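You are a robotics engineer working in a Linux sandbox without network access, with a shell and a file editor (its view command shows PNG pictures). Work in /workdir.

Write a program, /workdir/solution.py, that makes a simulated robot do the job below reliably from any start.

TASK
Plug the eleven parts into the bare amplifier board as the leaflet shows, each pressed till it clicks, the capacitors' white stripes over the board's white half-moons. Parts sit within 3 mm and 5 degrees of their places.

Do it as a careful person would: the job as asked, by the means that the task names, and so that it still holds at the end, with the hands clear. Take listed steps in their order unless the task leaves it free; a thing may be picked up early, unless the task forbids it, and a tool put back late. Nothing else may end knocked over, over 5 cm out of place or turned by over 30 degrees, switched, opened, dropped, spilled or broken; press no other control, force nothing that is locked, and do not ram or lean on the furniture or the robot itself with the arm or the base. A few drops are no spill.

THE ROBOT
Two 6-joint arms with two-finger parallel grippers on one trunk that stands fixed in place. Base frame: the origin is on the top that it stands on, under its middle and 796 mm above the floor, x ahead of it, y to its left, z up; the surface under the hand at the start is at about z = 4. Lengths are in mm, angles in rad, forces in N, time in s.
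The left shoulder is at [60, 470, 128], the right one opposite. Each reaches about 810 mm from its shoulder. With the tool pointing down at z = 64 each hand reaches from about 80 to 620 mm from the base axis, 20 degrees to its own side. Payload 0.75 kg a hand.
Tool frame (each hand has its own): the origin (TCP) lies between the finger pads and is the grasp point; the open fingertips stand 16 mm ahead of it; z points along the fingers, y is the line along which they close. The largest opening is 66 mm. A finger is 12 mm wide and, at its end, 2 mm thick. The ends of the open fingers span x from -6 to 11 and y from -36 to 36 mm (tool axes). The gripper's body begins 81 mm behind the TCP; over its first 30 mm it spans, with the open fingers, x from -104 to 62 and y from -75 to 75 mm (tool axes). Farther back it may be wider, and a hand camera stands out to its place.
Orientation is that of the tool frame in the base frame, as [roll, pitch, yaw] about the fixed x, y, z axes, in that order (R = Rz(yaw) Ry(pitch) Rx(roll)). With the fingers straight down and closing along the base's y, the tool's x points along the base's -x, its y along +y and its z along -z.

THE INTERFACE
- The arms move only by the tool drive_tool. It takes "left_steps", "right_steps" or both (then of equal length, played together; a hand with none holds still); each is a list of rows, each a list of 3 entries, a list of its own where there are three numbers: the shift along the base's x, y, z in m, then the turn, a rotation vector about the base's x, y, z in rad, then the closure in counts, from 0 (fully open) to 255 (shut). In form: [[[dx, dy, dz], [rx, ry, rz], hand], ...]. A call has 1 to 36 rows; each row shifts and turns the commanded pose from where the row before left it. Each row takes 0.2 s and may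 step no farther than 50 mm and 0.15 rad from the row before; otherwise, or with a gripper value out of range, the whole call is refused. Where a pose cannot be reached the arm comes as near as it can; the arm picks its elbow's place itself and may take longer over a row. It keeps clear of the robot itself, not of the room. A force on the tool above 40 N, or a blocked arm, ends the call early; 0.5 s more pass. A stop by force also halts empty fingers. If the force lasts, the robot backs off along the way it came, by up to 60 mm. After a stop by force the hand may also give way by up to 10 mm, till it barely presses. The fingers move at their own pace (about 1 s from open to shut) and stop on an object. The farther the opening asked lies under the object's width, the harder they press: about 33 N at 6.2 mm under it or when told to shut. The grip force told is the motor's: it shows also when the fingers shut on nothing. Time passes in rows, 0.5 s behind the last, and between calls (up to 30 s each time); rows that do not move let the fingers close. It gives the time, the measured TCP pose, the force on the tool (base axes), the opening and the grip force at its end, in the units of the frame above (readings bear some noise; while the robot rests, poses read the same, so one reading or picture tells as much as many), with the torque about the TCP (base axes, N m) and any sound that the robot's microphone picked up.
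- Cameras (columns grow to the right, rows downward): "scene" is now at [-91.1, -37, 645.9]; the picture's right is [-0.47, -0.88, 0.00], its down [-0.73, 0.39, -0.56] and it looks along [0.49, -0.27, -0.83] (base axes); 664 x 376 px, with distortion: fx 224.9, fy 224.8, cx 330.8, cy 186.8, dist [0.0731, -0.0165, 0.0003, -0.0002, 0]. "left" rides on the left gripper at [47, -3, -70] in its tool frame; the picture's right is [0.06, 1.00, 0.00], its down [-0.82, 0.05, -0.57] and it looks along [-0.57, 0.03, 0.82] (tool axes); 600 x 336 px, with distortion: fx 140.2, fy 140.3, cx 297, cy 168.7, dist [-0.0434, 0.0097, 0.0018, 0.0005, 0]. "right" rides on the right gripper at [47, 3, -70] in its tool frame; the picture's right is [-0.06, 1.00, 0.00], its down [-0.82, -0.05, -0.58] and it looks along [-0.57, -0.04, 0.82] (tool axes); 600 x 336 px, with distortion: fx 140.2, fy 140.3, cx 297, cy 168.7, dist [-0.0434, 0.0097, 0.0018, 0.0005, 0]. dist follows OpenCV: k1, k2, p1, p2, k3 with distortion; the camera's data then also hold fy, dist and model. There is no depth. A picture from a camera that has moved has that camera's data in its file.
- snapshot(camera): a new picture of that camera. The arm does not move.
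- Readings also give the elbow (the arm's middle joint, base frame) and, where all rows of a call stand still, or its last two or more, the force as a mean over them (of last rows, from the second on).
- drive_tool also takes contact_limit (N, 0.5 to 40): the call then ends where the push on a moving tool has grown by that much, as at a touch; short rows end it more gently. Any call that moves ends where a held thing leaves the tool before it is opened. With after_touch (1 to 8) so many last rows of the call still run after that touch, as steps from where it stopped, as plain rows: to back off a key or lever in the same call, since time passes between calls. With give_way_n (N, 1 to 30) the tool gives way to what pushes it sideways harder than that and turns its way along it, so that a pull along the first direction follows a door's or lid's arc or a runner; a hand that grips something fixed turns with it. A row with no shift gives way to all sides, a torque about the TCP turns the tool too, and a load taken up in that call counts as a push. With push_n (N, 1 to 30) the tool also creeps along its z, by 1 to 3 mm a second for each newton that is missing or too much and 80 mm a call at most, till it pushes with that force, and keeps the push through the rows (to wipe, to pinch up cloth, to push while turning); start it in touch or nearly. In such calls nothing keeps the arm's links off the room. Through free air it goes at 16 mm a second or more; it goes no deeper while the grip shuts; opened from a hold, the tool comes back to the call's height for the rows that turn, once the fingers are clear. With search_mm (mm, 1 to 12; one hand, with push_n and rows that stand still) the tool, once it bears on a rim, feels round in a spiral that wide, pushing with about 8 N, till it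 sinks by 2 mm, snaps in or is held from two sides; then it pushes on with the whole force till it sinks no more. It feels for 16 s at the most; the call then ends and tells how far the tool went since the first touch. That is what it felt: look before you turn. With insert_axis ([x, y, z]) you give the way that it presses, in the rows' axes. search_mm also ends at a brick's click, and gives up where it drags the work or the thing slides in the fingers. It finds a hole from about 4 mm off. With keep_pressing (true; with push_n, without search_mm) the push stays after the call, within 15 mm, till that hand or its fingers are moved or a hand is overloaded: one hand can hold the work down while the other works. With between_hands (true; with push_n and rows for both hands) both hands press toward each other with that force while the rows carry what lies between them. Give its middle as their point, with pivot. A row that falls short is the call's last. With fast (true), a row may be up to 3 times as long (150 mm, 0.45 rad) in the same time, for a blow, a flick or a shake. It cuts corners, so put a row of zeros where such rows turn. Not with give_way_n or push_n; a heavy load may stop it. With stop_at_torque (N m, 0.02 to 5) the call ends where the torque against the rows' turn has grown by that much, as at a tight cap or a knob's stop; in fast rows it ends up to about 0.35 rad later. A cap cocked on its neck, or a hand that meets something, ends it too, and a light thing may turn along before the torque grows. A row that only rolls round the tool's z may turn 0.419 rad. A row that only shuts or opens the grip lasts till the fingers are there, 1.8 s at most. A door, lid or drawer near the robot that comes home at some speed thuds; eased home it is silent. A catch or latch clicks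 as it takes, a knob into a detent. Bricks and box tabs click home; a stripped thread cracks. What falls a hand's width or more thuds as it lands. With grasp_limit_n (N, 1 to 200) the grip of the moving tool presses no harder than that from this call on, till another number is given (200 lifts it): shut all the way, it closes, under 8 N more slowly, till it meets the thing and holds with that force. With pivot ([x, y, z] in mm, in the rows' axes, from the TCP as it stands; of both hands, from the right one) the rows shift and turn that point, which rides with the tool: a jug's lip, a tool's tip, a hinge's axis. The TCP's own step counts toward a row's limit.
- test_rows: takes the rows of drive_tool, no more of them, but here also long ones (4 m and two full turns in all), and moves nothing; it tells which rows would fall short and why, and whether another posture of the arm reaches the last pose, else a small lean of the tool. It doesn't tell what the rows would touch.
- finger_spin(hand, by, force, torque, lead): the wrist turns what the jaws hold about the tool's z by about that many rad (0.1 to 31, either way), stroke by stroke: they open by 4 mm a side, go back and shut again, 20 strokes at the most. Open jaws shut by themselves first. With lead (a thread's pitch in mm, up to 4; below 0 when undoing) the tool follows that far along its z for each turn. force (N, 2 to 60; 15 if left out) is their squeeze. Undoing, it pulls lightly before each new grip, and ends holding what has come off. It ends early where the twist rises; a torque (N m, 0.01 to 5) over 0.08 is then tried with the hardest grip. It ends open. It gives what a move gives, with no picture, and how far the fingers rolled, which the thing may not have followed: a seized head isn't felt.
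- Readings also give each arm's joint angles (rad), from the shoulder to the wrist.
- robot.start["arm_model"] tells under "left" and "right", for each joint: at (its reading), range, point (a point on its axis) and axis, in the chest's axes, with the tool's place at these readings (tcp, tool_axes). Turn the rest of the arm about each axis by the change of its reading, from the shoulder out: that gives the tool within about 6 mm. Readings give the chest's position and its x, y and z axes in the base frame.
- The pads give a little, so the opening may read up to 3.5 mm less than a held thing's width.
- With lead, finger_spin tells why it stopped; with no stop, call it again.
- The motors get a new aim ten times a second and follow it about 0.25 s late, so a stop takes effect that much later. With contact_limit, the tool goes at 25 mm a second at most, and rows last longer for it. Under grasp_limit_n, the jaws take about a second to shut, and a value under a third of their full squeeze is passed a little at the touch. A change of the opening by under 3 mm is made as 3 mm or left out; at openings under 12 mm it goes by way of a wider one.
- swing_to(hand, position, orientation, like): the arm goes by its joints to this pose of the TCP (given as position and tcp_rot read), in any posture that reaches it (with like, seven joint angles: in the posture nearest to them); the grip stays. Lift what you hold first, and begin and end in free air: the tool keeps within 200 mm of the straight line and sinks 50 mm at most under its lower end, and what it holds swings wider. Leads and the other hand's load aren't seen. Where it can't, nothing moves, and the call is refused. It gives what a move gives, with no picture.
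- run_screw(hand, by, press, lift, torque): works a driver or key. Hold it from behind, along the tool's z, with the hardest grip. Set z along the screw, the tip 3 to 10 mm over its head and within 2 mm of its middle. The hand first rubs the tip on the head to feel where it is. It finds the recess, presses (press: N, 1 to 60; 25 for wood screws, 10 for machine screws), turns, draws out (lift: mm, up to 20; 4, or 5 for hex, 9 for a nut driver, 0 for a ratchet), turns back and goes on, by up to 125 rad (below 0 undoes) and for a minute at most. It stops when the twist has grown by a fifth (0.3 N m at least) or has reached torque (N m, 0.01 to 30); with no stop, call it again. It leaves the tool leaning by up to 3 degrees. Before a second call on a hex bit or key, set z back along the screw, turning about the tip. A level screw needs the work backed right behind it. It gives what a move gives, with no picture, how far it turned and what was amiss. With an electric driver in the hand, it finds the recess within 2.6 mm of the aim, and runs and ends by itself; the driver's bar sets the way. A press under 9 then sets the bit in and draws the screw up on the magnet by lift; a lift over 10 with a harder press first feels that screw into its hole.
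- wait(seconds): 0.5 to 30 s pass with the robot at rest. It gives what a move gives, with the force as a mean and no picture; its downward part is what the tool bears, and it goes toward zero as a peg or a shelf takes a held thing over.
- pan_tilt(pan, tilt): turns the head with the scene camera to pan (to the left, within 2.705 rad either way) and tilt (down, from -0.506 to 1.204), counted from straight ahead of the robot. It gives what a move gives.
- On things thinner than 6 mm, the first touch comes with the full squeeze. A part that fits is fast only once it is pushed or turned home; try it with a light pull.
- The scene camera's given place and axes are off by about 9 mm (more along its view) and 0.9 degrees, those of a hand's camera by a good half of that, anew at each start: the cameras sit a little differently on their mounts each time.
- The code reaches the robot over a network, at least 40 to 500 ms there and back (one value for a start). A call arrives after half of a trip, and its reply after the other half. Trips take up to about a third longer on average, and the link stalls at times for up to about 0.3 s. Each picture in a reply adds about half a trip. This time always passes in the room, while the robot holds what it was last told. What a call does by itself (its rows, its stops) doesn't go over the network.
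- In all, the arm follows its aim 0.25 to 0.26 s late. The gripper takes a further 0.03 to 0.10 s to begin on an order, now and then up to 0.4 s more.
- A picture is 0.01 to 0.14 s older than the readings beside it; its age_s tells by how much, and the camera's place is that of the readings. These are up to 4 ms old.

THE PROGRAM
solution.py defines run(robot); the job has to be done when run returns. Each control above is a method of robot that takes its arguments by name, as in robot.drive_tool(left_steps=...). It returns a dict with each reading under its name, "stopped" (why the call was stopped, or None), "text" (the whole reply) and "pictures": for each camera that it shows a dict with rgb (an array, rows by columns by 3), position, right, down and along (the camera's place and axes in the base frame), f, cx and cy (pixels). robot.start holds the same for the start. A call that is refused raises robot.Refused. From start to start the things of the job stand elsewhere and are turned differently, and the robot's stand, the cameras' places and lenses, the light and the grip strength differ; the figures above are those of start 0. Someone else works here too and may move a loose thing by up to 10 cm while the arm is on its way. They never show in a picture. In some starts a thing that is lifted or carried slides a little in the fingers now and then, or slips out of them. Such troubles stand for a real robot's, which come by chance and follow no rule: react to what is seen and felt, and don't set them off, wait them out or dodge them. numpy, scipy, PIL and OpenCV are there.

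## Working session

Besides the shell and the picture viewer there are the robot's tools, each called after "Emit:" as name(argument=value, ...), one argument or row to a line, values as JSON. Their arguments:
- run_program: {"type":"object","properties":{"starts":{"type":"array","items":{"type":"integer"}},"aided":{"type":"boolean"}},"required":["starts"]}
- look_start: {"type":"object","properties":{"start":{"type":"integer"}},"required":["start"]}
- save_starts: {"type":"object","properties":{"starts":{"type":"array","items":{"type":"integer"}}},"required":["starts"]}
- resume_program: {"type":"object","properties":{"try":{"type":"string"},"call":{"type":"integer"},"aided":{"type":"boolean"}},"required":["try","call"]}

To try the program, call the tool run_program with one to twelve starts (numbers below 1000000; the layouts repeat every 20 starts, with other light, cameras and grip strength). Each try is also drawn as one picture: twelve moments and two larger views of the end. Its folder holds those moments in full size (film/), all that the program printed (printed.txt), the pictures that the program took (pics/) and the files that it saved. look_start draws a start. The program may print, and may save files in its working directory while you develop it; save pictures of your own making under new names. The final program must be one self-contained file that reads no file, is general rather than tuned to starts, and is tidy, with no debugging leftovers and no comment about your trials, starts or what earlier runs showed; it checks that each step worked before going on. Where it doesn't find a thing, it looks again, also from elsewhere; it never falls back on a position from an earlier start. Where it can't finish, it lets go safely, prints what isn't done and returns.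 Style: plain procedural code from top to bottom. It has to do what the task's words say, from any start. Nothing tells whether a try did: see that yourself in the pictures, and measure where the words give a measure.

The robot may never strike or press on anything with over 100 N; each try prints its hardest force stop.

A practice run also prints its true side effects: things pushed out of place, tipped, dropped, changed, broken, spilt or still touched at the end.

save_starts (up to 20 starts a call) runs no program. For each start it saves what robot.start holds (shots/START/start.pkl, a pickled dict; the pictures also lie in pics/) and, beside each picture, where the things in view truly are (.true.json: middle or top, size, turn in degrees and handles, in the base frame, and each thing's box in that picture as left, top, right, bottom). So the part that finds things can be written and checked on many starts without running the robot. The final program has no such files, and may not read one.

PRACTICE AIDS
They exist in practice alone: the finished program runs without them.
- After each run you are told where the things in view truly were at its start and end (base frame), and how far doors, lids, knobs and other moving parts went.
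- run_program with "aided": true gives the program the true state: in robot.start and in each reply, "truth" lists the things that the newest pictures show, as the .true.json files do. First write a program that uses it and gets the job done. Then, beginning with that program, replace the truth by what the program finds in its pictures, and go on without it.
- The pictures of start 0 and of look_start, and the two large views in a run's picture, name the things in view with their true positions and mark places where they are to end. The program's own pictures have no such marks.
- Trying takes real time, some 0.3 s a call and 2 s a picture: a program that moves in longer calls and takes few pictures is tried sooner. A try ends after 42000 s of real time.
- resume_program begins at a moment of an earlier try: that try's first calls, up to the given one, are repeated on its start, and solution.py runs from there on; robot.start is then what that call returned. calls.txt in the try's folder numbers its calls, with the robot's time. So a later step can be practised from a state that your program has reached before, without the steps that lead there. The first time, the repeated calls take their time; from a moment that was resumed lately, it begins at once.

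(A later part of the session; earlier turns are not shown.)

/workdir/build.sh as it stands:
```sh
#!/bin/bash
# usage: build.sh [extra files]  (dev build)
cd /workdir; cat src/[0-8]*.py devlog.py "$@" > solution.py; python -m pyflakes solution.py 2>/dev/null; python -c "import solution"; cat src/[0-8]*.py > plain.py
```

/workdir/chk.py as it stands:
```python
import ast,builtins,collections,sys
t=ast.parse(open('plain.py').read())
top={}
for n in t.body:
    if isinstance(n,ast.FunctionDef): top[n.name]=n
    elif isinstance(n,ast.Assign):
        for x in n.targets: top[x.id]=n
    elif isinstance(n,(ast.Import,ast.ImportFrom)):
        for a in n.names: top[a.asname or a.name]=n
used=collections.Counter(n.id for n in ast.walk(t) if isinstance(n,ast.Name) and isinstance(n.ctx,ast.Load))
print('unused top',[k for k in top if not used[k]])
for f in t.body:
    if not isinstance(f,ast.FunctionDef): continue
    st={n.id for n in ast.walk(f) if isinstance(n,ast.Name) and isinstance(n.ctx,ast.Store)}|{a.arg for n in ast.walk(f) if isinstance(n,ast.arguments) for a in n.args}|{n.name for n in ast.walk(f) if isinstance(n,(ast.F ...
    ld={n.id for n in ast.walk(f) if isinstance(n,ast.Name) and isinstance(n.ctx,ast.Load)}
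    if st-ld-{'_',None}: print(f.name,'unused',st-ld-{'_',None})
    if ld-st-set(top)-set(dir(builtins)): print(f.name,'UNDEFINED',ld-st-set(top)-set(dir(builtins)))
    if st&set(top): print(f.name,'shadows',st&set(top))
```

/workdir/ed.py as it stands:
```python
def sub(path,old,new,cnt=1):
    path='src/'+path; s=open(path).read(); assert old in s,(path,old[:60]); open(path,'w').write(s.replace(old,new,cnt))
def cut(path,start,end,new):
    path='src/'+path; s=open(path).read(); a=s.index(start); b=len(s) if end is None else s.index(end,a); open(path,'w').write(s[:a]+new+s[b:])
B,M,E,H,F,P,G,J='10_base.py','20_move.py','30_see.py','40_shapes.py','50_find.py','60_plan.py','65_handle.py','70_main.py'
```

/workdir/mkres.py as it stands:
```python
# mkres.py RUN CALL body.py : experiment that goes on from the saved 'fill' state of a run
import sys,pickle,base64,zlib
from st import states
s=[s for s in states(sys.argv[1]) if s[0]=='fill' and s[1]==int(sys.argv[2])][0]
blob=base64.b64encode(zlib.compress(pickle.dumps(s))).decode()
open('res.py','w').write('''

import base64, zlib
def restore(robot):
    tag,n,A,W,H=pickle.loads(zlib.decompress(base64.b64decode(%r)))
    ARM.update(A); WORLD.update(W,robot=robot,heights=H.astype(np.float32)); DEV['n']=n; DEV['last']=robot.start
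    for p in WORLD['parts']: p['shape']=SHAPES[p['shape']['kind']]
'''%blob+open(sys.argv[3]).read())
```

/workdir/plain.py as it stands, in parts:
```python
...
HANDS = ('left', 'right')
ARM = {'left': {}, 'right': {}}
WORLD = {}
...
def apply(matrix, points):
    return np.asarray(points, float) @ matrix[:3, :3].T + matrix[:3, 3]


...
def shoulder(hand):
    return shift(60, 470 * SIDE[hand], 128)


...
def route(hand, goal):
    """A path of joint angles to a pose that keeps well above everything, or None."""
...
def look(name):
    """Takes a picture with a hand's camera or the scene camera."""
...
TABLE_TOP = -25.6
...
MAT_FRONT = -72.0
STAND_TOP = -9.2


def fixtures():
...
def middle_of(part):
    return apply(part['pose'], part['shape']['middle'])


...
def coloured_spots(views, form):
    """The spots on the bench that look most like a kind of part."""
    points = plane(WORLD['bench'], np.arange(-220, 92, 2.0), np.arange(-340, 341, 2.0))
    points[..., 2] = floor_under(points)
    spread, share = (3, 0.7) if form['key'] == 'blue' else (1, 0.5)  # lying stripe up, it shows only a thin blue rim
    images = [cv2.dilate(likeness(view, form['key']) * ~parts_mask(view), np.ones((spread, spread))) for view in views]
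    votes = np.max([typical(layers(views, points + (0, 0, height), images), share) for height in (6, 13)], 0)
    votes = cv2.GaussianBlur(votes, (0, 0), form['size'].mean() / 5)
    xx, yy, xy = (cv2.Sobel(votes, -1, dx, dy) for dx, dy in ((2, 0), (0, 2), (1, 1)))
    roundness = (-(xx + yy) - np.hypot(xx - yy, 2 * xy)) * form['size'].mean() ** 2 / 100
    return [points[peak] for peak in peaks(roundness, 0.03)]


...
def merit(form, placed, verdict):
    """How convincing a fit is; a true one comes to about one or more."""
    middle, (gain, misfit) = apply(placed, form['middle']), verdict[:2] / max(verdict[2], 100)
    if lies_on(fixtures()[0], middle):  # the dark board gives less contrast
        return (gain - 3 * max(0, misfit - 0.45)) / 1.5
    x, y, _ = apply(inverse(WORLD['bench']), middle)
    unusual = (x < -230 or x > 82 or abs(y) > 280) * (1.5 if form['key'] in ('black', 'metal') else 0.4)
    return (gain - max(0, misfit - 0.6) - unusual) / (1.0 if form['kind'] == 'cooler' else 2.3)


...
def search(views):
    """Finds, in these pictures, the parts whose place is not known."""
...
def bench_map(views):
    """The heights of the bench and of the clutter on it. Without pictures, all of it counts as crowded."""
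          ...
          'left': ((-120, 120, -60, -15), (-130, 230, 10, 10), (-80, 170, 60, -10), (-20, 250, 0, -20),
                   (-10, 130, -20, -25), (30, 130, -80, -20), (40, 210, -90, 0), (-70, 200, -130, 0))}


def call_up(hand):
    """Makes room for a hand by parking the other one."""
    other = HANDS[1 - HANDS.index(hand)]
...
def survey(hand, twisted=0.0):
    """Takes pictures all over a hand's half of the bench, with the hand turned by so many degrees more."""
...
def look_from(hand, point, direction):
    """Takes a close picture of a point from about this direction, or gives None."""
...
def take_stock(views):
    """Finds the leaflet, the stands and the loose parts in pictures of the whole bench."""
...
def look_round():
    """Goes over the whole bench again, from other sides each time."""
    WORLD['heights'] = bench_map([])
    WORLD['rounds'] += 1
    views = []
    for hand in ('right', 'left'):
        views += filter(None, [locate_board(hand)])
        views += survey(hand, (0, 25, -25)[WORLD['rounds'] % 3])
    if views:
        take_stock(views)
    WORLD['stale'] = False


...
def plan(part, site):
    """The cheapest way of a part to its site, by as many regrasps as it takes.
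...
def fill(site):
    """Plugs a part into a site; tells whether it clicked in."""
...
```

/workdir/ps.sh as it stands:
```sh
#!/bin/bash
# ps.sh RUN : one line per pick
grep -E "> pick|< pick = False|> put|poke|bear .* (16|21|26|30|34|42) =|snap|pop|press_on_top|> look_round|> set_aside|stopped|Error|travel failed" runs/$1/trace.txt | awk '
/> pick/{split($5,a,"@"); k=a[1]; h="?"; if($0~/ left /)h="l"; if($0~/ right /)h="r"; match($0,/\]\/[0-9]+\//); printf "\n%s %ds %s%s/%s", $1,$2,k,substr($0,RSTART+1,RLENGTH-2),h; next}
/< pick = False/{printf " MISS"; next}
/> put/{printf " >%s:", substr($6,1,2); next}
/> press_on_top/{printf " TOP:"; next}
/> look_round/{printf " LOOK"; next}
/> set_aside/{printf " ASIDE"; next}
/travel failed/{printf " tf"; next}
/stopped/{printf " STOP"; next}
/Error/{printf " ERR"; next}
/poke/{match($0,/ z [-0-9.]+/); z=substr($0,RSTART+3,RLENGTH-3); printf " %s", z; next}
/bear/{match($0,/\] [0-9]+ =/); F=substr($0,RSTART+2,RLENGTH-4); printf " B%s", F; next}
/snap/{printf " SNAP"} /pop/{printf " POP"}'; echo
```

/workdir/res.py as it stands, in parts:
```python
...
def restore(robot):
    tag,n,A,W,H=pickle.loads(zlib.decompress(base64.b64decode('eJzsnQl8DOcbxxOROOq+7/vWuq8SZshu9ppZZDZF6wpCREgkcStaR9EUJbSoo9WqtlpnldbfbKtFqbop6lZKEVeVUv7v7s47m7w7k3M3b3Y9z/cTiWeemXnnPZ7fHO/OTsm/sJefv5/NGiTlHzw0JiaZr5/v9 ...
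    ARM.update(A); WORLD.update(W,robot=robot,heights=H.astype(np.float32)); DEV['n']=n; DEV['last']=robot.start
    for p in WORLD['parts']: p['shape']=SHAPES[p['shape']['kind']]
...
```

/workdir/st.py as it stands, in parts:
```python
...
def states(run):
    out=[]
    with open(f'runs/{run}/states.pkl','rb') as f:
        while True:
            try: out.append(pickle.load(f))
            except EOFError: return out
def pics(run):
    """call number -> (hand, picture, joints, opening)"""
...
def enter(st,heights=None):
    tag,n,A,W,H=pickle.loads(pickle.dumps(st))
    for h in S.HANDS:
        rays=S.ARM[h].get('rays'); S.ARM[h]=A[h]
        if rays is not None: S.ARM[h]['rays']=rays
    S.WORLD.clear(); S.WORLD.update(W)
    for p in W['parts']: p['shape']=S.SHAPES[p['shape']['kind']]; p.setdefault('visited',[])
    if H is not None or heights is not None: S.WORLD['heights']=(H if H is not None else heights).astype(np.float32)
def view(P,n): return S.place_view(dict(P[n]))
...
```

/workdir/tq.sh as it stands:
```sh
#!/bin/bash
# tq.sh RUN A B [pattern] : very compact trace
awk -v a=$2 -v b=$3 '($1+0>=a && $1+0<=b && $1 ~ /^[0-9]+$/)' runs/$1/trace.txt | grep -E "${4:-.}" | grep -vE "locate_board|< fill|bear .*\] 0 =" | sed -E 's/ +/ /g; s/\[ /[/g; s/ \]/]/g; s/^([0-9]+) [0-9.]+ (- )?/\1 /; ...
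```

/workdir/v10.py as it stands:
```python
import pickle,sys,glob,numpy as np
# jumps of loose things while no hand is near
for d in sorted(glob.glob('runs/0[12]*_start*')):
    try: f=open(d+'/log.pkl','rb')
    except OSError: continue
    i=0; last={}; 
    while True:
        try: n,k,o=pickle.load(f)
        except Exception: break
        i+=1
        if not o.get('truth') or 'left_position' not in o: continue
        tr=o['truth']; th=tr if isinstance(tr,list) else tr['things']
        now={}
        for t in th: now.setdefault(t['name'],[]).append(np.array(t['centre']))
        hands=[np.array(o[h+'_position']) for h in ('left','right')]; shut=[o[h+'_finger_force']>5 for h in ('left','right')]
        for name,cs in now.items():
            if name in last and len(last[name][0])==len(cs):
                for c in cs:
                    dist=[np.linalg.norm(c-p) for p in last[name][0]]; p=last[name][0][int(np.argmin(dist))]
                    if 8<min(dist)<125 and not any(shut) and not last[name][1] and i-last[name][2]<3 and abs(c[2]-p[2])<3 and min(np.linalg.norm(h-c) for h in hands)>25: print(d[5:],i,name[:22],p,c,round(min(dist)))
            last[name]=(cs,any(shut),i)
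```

```bash
cd /workdir; sed -i "s/for t in th: now.setdefault(t\['name'\],\[\]).append(np.array(t\['centre'\]))/for t in th:\n            if 'centre' in t: now.setdefault(t['name'],[]).append(np.array(t['centre']))/" v10.py; python v10.py; ls -d runs/*/log.pkl | cut -d/ -f2 | cut -c1-3 | uniq -c; grep -n -A10 "^def aimed" src/30_see.py; grep -n -B1 -A8 "^def find_board" src/30_see.py
```

```text
019_start174 329 short blue striped cap [ 326. -261.   23.] [ 336. -263.   23.] 10
022_start192 9 cream power strip [406. 261.  17.] [402. 268.  17.] 8
023_start203 179 short blue striped cap [239.  -8.   7.] [229.  46.   7.] 55
023_start209 240 orange speaker relay [184.  97.   8.] [101. 120.   8.] 86
      1 004
      3 005
      3 006
      1 007
      6 008
      5 013
      1 018
     12 019
      4 020
     10 021
      1 022
     12 023
109:def aimed(hand, point, distance, bearing, drop):
110-    """The tool's pose with this attitude whose camera has a point so many degrees below the fingertips."""
111-    sight = apply(bearing @ ARM[hand]['eye'] @ turn('x', drop), [0, 0, distance]) - bearing[:3, 3]
112-    result = bearing.copy()
113-    result[:3, 3] = point - sight
114-    return result
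115-
116-
117-# ---------------------------------------------------------------- where each camera sits on its hand
118-
119-FINGER_EDGES = (((-22, 5.8, -40), (-2.2, 0.3, 13.8), 20), ((0.5, 0.1, 16), (6.3, 0.1, 16), 5),
385-
386:def find_board():
387-    """The board's rough pose from the scene camera, or None."""
388-    for pan, tilt in ((-0.2, 0.95), (0.3, 0.9), (-0.7, 0.9)):
389-        read(WORLD['robot'].pan_tilt(pan=pan, tilt=tilt))
390-        view = look('scene')
391-        found, _, score = spot_board(view, shift(360, 0, BOARD_TOP), 330, range(-30, 31, 3), [1.0], 3.0)
392-        if score > 0.5:
393-            return found
394-    return None
```

```bash
cd /workdir; cat > p23.py <<'EOF'
from ed import *
sub(F,"np.arange(-220, 92, 2.0), np.arange(-340, 341, 2.0))","np.arange(-300, 92, 2.0), np.arange(-340, 341, 2.0))")
sub(F,'''    unusual = (x < -230 or x > 82 or abs(y) > 280) * (1.5 if form['key'] in ('black', 'metal') else 0.4)
''','''    by_arm = min(np.hypot(*(middle - shoulder(hand)[:3, 3])[:2]) for hand in HANDS) < ARM_FOOT
    unusual = (x < -290 or x > 82 or abs(y) > 280 or by_arm) * (1.5 if form['key'] in ('black', 'metal') else 0.4)
''')
sub(F,'''STAND_TOP = -9.2
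''','''STAND_TOP = -9.2
ARM_FOOT = 125.0  # the radius of each arm's dark foot
''')
EOF
python p23.py; ./build.sh; cat > v11.py <<'EOF'
from st import *
import time
R='023_start209'
ss=states(R); P=pics(R)
ts=[s for s in ss if s[0]=='take_stock']; lr=[s for s in ss if s[0]=='look_round']
H=[s for s in ss if s[0]=='fill'][0][4]
def relay(): return [p for p in S.WORLD['parts'] if p['shape']['kind']=='relay' and not p['fast']][0]
enter(lr[0],H); views=[view(P,n) for n in P if 242<n<=253]; print(len(views)); t=time.time(); S.search(views); p=relay(); print('inspect views',None if p['pose'] is None else (S.middle_of(p),p['merit']),time.time()-t)
if p['pose'] is not None:
    w=S.plan(p,3); print(w['cost'],w['hand'],w['cramped'])
for a,s in zip(lr[:3],ts[1:4]):
    enter(s,H); views=[view(P,n) for n in P if a[1]<n<=s[1]]
    S.take_stock(views); p=relay(); print(s[1],None if p['pose'] is None else (S.middle_of(p),p['merit']))
    if p['pose'] is not None:
        w=S.plan(p,3); print(w['cost'],w['hand'],w['cramped'])
        Hm=S.WORLD['heights']; cv2.imwrite('v1.png',cv2.applyColorMap(np.clip(Hm*4,0,255).astype(np.uint8),cv2.COLORMAP_JET)[::-1,::-1])
EOF
python v11.py
```

```text
4
inspect views (array([ 95.89, 120.97,   6.65]), np.float64(1.811385440900098)) 0.8380298614501953
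2.997817195482674 left False
288 (array([ 98.04, 120.83,   6.7 ]), np.float64(1.7573542189777625))
3.0000369499869928 left False
323 None
358 (array([ 98.64, 120.92,   7.26]), np.float64(1.5896784580138548))
3.102921499162834 left False
```

View /workdir/v1.png

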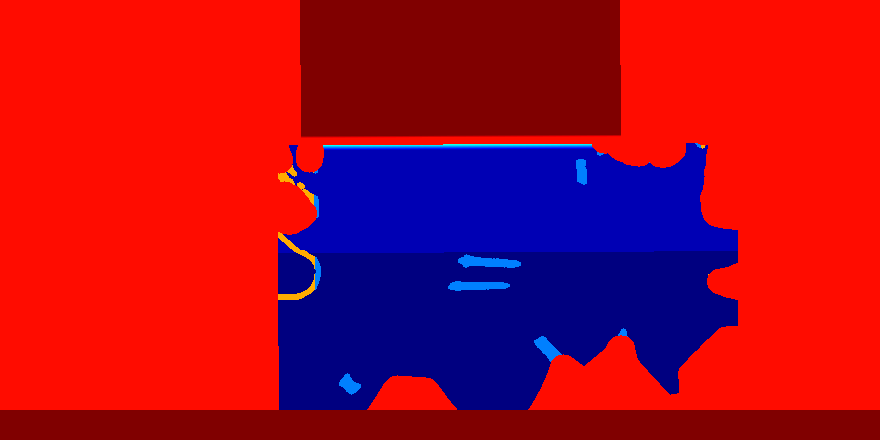

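```bash
cd /workdir; cat > p24.py <<'EOF'
from ed import *
sub(F,'''(40, 210, -90, 0), (-70, 200, -130, 0))}
''','''(40, 210, -90, 0), (-70, 200, -130, 0))}
# Where each hand also looks for a part that has gone: the strip of the table near the robot.
NEAR_SPOTS = {'right': ((-220, -130, TABLE_TOP), (-230, 20, TABLE_TOP)),
              'left': ((-230, 130, TABLE_TOP), (-230, 250, TABLE_TOP))}
''')
sub(F,'''        views += survey(hand, (0, 25, -25)[WORLD['rounds'] % 3])
''','''        views += survey(hand, (0, 25, -25)[WORLD['rounds'] % 3])
        views += filter(None, [look_from(hand, spot, (0.3, 0, 1)) for spot in apply(WORLD['bench'], NEAR_SPOTS[hand])])
''')
EOF
python p24.py; ./build.sh; awk 'length>120' src/*.py; cat > v12.py <<'EOF'
from st import *
for R in ('023_start209','023_start203','023_start207'):
    ss=states(R); s=[s for s in ss if s[0]=='fill'][1]; enter(s)
    S.WORLD['heights']=S.bench_map([])
    S.call_up=lambda h:None
    def travel(hand,goal):
        p=S.route(hand,goal); cam=goal@S.ARM[hand]['eye']
        print('  ',hand,'tool',goal[:3,3].round(),'z',goal[:3,2].round(2),'cam',cam[:3,3].round(),cam[:3,2].round(2),p is not None); return p is not None
    S.travel=travel; S.look=lambda h:1
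    for hand in ('right','left'):
        for spot in S.apply(S.WORLD['bench'],S.NEAR_SPOTS[hand]):
            print(R,spot.round(),S.look_from(hand,spot,(0.3,0,1)))
EOF
python v12.py
```

```text
   right tool [ 153. -235.   93.] z [-0.5   0.   -0.87] cam [ 153. -230.  173.] [ 0.1  -0.03 -0.99] True
023_start209 [ 134. -234.   -1.] 1
   right tool [143. -85.  93.] z [-0.5   0.   -0.87] cam [143. -80. 173.] [ 0.1  -0.03 -0.99] True
023_start209 [123. -84.  -1.] 1
   left tool [121.  31. 109.] z [-0.26 -0.   -0.97] cam [184.  30. 163.] [-0.77 -0.04 -0.64] True
023_start209 [122.  26.  -1.] 1
   left tool [120. 151. 109.] z [-0.26 -0.   -0.97] cam [183. 150. 163.] [-0.77 -0.04 -0.64] True
023_start209 [122. 146.  -1.] 1
   right tool [ 169. -338.   94.] z [-0.5   0.   -0.87] cam [ 160. -333.  173.] [ 0.09 -0.03 -1.  ] True
023_start203 [ 140. -336.   -1.] 1
   right tool [ 159. -188.   94.] z [-0.5   0.   -0.87] cam [ 150. -183.  173.] [ 0.09 -0.03 -1.  ] True
023_start203 [ 129. -186.   -1.] 1
   left tool [128. -79. 109.] z [-0.26 -0.   -0.97] cam [190. -75. 163.] [-0.77 -0.04 -0.64] True
023_start203 [129. -76.  -1.] 1
   left tool [128.  41. 109.] z [-0.26 -0.   -0.97] cam [189.  45. 163.] [-0.77 -0.04 -0.64] True
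023_start203 [128.  44.  -1.] 1
   right tool [ 127. -283.  106.] z [-0.26 -0.   -0.97] cam [ 197. -286.  163.] [-0.77  0.04 -0.64] True
023_start207 [ 136. -284.   -1.] 1
   right tool [ 115. -133.  106.] z [-0.26 -0.   -0.97] cam [ 185. -136.  163.] [-0.77  0.04 -0.64] True
023_start207 [ 125. -134.   -1.] 1
   left tool [127. -28. 112.] z [-0.26 -0.   -0.97] cam [184. -23. 163.] [-0.77 -0.04 -0.64] True
023_start207 [124. -24.  -1.] 1
   left tool [126.  92. 112.] z [-0.26 -0.   -0.97] cam [183.  97. 163.] [-0.77 -0.04 -0.64] True
023_start207 [123.  96.  -1.] 1
```

```bash
cd /workdir; ./tq.sh 023_start210 228 245 | cut -c1-170 | head -24; ./tq.sh 023_start211 180 197 | cut -c1-170 | head -20;  ./tq.sh 023_start210 318 460 "board|tb|LOOK|look_round|shove|pick|inspect|plan|refit" | cut -c1-170 | head -50
```

```text
228 miss [0.4 -0.8 0.5]
229 open 0 op 21.8
230 < pick 
231 grip [-0.8 0 -0.4] [0 0 0] op 21.8 g3.27 m0.65 TR d[3.6 2.9 0.3] yaw -67 (89) tilt 90/90
231 > put right slotT[325.2 -288.7 16.1]/0/0
234 grip view [4] = None [0.1 0 0] [0 0 0] op 21.8 g3.13 m0.27 TR d[-2.5 0.5 0.7] yaw -0 (90) tilt 0/0
234 track_stand  = False [0 0 0] [0 0 0]
234 < put = False 
234 > put right slotT[324.9 -265.3 16.1]/0/0
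237 grip view [4] = None [0 0 0] [0 0 0] op 21.8 g3.14 m0.24 TR d[-2.2 -0.1 1.5] yaw -1 (90) tilt 0/0
237 track_stand  = False [0 0 0] [0 0 0]
237 < put = False 
237 > put right slotT[325.5 -312.1 16.1]/0/0
239 grip view [4] = None [0 0 0] [0 0 0] op 21.8 g3.13 m0.25 TR d[-2.9 -0.2 1.5] yaw -1 (90) tilt 0/0
239 track_stand  [0 0 0] [0 0 0]
242 B 10 0.00 [-0.4 -0.5 -0.5] F11 yaw 0.8 Mz 0.10 
242 poke [4.9 0.67 0] z 4.9 F11
243 grip view [-2 2] = None [-0.3 0 -0.3] [0 0 0] op 21.8 g2.63 m0.53 TR d[-2.7 0.6 -0.2] yaw -1 (90) tilt 0/0
243 track_stand  = False [0 0 0] [0 0 0]
245 B 10 0.00 [-2.5 -3.5 -4.8] F7 yaw 0.7 Mz -0.08 
245 poke [-0.34 1.19 0] z -0.0 F7
181 refit True [0.1 -0.2 0.2] [-0.5 0 0.3]TR d[8.1 3.2 0.3] yaw 23 (-136) tilt 90/90 g3.71 m0.29
182 miss [0.7 -1 -0.8]
183 open 0 op 17.8
184 < pick 
185 grip [-0.7 0 -0.4] [0 0 0] op 17.8 g1.99 m1.71 TR d[7.9 3.6 -0.1] yaw -42 (-136) tilt 90/90
185 > put right slotT[334.9 -284 15.8]/0/1
187 grip view [4] = None [0.2 0 0.1] [0 0 0] op 17.8 g2.16 m0.50 TR d[-5.4 1.1 1.4] yaw -1 (-90) tilt 0/0
187 track_stand  = False [0 0 0] [0 0 0]
187 < put = False 
187 > put right slotT[335.5 -308.2 15.8]/0/1
190 grip view [4] = None [0 0 0] [0 0 0] op 17.8 g2.13 m0.50 TR d[-5.6 1.3 1.5] yaw -1 (-90) tilt 0/1
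190 track_stand  = False [0 0 0] [0 0 0]
190 < put = False 
190 > put right slotT[334.3 -259.8 15.8]/0/1
192 grip view [4] = None [0 0 0] [0 0 0] op 17.8 g2.17 m0.51 TR d[-4.7 1.2 1.4] yaw -1 (-90) tilt 0/0
192 track_stand  [0 0 0] [0 0 0]
195 B 10 0.00 [0 -0.4 -0.2] F14 yaw 1.9 Mz -0.15 
195 poke [-5.69 0.59 0] z 5.1 F14
196 grip view [-2 2] = None [-0.2 0 -0.2] [0 0 0] op 17.8 g1.44 m0.86 TR d[-4.2 1.3 0.4] yaw -2 (-90) tilt 0/0
196 track_stand  [1 0 0] [0 0 0]
319 < pick 
320 > put right boardT[353 -43.1 25.7]/0/0
322 tb 12 [-0.2 0 -0.4] [0 0 0]
325 poke [3.77 -0.08 0] z 5.8 F15
326 tb 3 [-0.2 -0.1 0.1] [0 0 -0.1]
328 poke [0.32 -0.89 0] z 1.1 F13
329 > centre right boardT[352.6 -43.2 25.4]/0/0
343 inspect blue @T[423.1 15.9 10.3]/86/87 = None blue @T[423.1 15.9 10.3]/86/87 merit 1.19
343 plan blue @T[423.1 15.9 10.3]/86/87 6 = plan(inf left w13) 
343 > shove dict 90.00
354 < shove = None 
354 > shove dict -90.00
363 < shove = None 
363 > look_round
367 tb 110 [3 -6.7 -0.3] [0 0 -1.8]
381 tb 110 [0.1 0 -0.1] [0 0 0.2]
398 refit trans@T[379.6 159.3 15.9]/0/0 [15] 0.60 [-2 10.3 0.1] [0.1 0 -0.7]TR d[2.8 -0.3 0.2] yaw -1 (-91) tilt 0/0 g2.88 m0.36
398 refit blue @T[423.1 16.4 10.3]/87/86 [15] 0.60 [0 0.5 0] [4.7 -0.9 -1.1]TR d[1.2 -0.9 0.4] yaw 1 (-3) tilt 90/87 g2.09 m0.47
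398 refit tall @T[380.5 58.8 16]/0/2 [15] 0.60 [-1.9 9.3 0] [0 0.1 -2.1]TR d[0.9 0.3 0.6] yaw -4 (-91) tilt 0/0 g2.91 m0.56
398 refit tall @T[383.6 -251.7 16]/0/177 [15] 0.60 [-0.4 -0.3 0] [0 -0.1 -1.9]TR d[-3.1 -0.2 0.6] yaw 2 (89) tilt 0/0 g2.60 m0.71
398 refit coole@T[383.1 -351.7 16]/0/0 [15] 0.60 [-0.7 -0.2 0] [0 0 -0.5]TR d[-3.7 -0.3 0.1] yaw 0 (-90) tilt 0/0 g1.48 m0.39
398 < look_round = None 
398 plan blue @T[423.1 16.4 10.3]/87/86 6 = plan(5.58 left w13) 
398 > pick blue @T[423.1 16.4 10.3]/87/86 left T[0.7 -12.4 16.4]/104/-86 13.00
401 refit True [-0.1 -1 0] [-6.8 0 -1.3]TR d[1.3 -0.1 0.5] yaw 2 (-3) tilt 90/88 g1.12 m0.75
403 refit False [0 0 0] [0 0 0]TR d[1.3 -0.1 0.5] yaw 2 (-3) tilt 90/88 g0.51 m0.85
404 < pick = False 
409 inspect blue @T[424.1 15.4 11.4]/93/86 = None blue @T[424.1 15.4 11.4]/93/86 merit 1.20
409 plan blue @T[424.1 15.4 11.4]/93/86 6 = plan(6.86 right w13) 
409 > shove dict -90.00
417 < shove = None 
417 > look_round
421 tb 110 [-0.2 -0.1 -0.1] [0 0 -0.2]
435 tb 110 [0 -0.2 0] [0 0 0.1]
452 refit trans@T[376.5 168.3 16]/0/0 [15] 0.60 [-3.1 9 0] [0 0.1 0]TR d[2.7 -0.5 0.1] yaw -1 (-91) tilt 0/0 g3.01 m0.33
452 refit blue @T[423.2 16.6 11.2]/92/87 [15] 0.60 [-1 1.3 -0.2] [9.2 0.4 0.9]TR d[1 -1.2 0.2] yaw -1 (-3) tilt 90/92 g1.84 m0.76
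452 refit tall @T[377 67.9 15.9]/0/4 [15] 0.60 [-3.4 9.1 0] [0 -0.1 2.3]TR d[1.2 -0.1 0.6] yaw -6 (-91) tilt 0/0 g2.56 m0.59
452 refit tall @T[383.1 -251.9 16.1]/0/176 [15] 0.60 [-0.5 -0.2 0.1] [0 -0.1 -1.3]TR d[-2.8 -0.3 0.4] yaw 3 (89) tilt 0/0 g2.64 m0.72
452 refit coole@T[383.4 -351.7 16.1]/0/0 [15] 0.60 [0.3 0 0.1] [0 -0.1 0.1]TR d[-4.2 -0.5 0] yaw -0 (-90) tilt 0/0 g1.58 m0.32
452 < look_round = None 
452 plan blue @T[423.2 16.6 11.2]/92/87 6 = plan(4.11 right w13) 
452 > pick blue @T[423.2 16.6 11.2]/92/87 right T[0.6 -7.8 20.9]/134/-85 13.00
456 refit True [0 0 0] [0 0 0]TR d[1 -1.2 0.2] yaw -1 (-3) tilt 90/92 g1.58 m0.32
458 refit True [-0.3 0.2 -0.2] [-2.5 0.8 1.1]TR d[1.3 -1.2 0.3] yaw -2 (-3) tilt 90/91 g1.12 m0.69
```

```bash
cd /workdir; sed -i "s/s=\[s for s in states(sys.argv\[1\]) if s\[0\]=='fill' and s\[1\]==int(sys.argv\[2\])\]\[0\]/ss=states(sys.argv[1]); s=[s for s in ss if s[0] in('fill','look_round') and s[1]==int(sys.argv[2])][0]; s=(*s[:4],[t for t in ss if t[0]=='fill' and t[1]<=s[1]][-1][4])/" mkres.py; cat > b8.py <<'EOF'
def job(robot):
    restore(robot); WORLD['stale']=True
    fill(3); look('right')
EOF
python mkres.py 023_start209 253 b8.py && ./build.sh res.py
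```

```text
(no output)
```

Emit:
resume_program(
  try="023_start209",
  call=253,
  aided=true,
)

```text
start 209: the program ran to its end; ended at 774 s after 96 calls; force stops 0; side effects: none; picture: runs/024_start209/film.png
truly, at the start (base frame, mm): bare amplifier board in its holder middle [357.0, -105.0, 16.0], turned -90.0 degrees; yellow transformer middle [387.0, 145.0, 25.0], turned -90.0 degrees; tall black striped capacitor middle [387.0, -255.0, 29.0], turned 90.0 degrees; tall black striped capacitor middle [387.0, 45.0, 29.0], turned -90.0 degrees; upright cooling block middle [387.0, -355.0, 27.0], turned -90.0 degrees; copper choke coil middle [387.0, -305.0, 23.0], turned -90.0 degrees; red film capacitor middle [327.0, 95.0, 23.0], turned -90.0 degrees; short blue striped capacitor middle [363.0, 10.0, 11.0], turned -7.0 degrees; orange speaker relay middle [272.0, 65.0, 8.0], turned -179.0 degrees; orange speaker relay middle [327.0, -279.0, 22.0], turned -90.0 degrees; green terminal block middle [283.0, 123.0, 9.0], turned -90.0 degrees; green terminal block middle [327.0, -331.0, 21.0], turned -90.0 degrees; pink slotted parts stand middle [357.0, 95.0, 10.0], turned -90.0 degrees; black test probe middle [233.0, -49.0, 6.0], turned 91.0 degrees; amplifier leaflet middle [513.0, -37.0, 147.0], turned -90.0 degrees; red test probe middle [269.0, -64.0, 6.0], turned 87.0 degrees
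truly, at the end (base frame, mm): bare amplifier board in its holder middle [357.0, -105.0, 16.0], turned -90.0 degrees; yellow transformer middle [387.0, 145.0, 25.0], turned -90.0 degrees; tall black striped capacitor middle [384.0, -257.0, 29.0], turned 89.0 degrees; tall black striped capacitor middle [387.0, 45.0, 29.0], turned -90.0 degrees; upright cooling block middle [382.0, -357.0, 27.0], turned -91.0 degrees; copper choke coil middle [383.0, -307.0, 23.0], turned -91.0 degrees; red film capacitor middle [327.0, 95.0, 23.0], turned -90.0 degrees; short blue striped capacitor middle [363.0, 10.0, 11.0], turned -7.0 degrees; orange speaker relay middle [321.0, -84.0, 31.0], turned 90.0 degrees; orange speaker relay middle [321.0, -44.0, 31.0], turned -90.0 degrees; green terminal block middle [321.0, -169.0, 30.0], turned 90.0 degrees; green terminal block middle [321.0, -125.0, 30.0], turned -90.0 degrees; red test probe middle [269.0, -64.0, 6.0], turned 87.0 degrees; black test probe middle [233.0, -49.0, 6.0], turned 91.0 degrees; amplifier leaflet middle [513.0, -37.0, 147.0], turned -90.0 degrees; pink slotted parts stand middle [357.0, 95.0, 10.0], turned -90.0 degrees
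truly, parts that move: multimeter range dial turns from -120 (shut) to 80 (open) degrees: 0 at the start, 0 to 0 on the way, 0 at the end; multimeter needle turns from -3 (shut) to 96 (open) degrees: -0 at the start, -0 to -0 on the way, -0 at the end
fast 4 774
```

```bash
cd /workdir; ./ps.sh 024_start209; ./build.sh; python chk.py; cp -r src src_024; df -h . | tail -1
```

```text
 LOOK
297 667s relay/90/l >sl: 4.4 0.2
321 722s relay/0/r >bo: 6.0 4.5 B16 B21 SNAP B26
unused top ['run']
/dev/vda        252G  8.4G   73G  11% /
```

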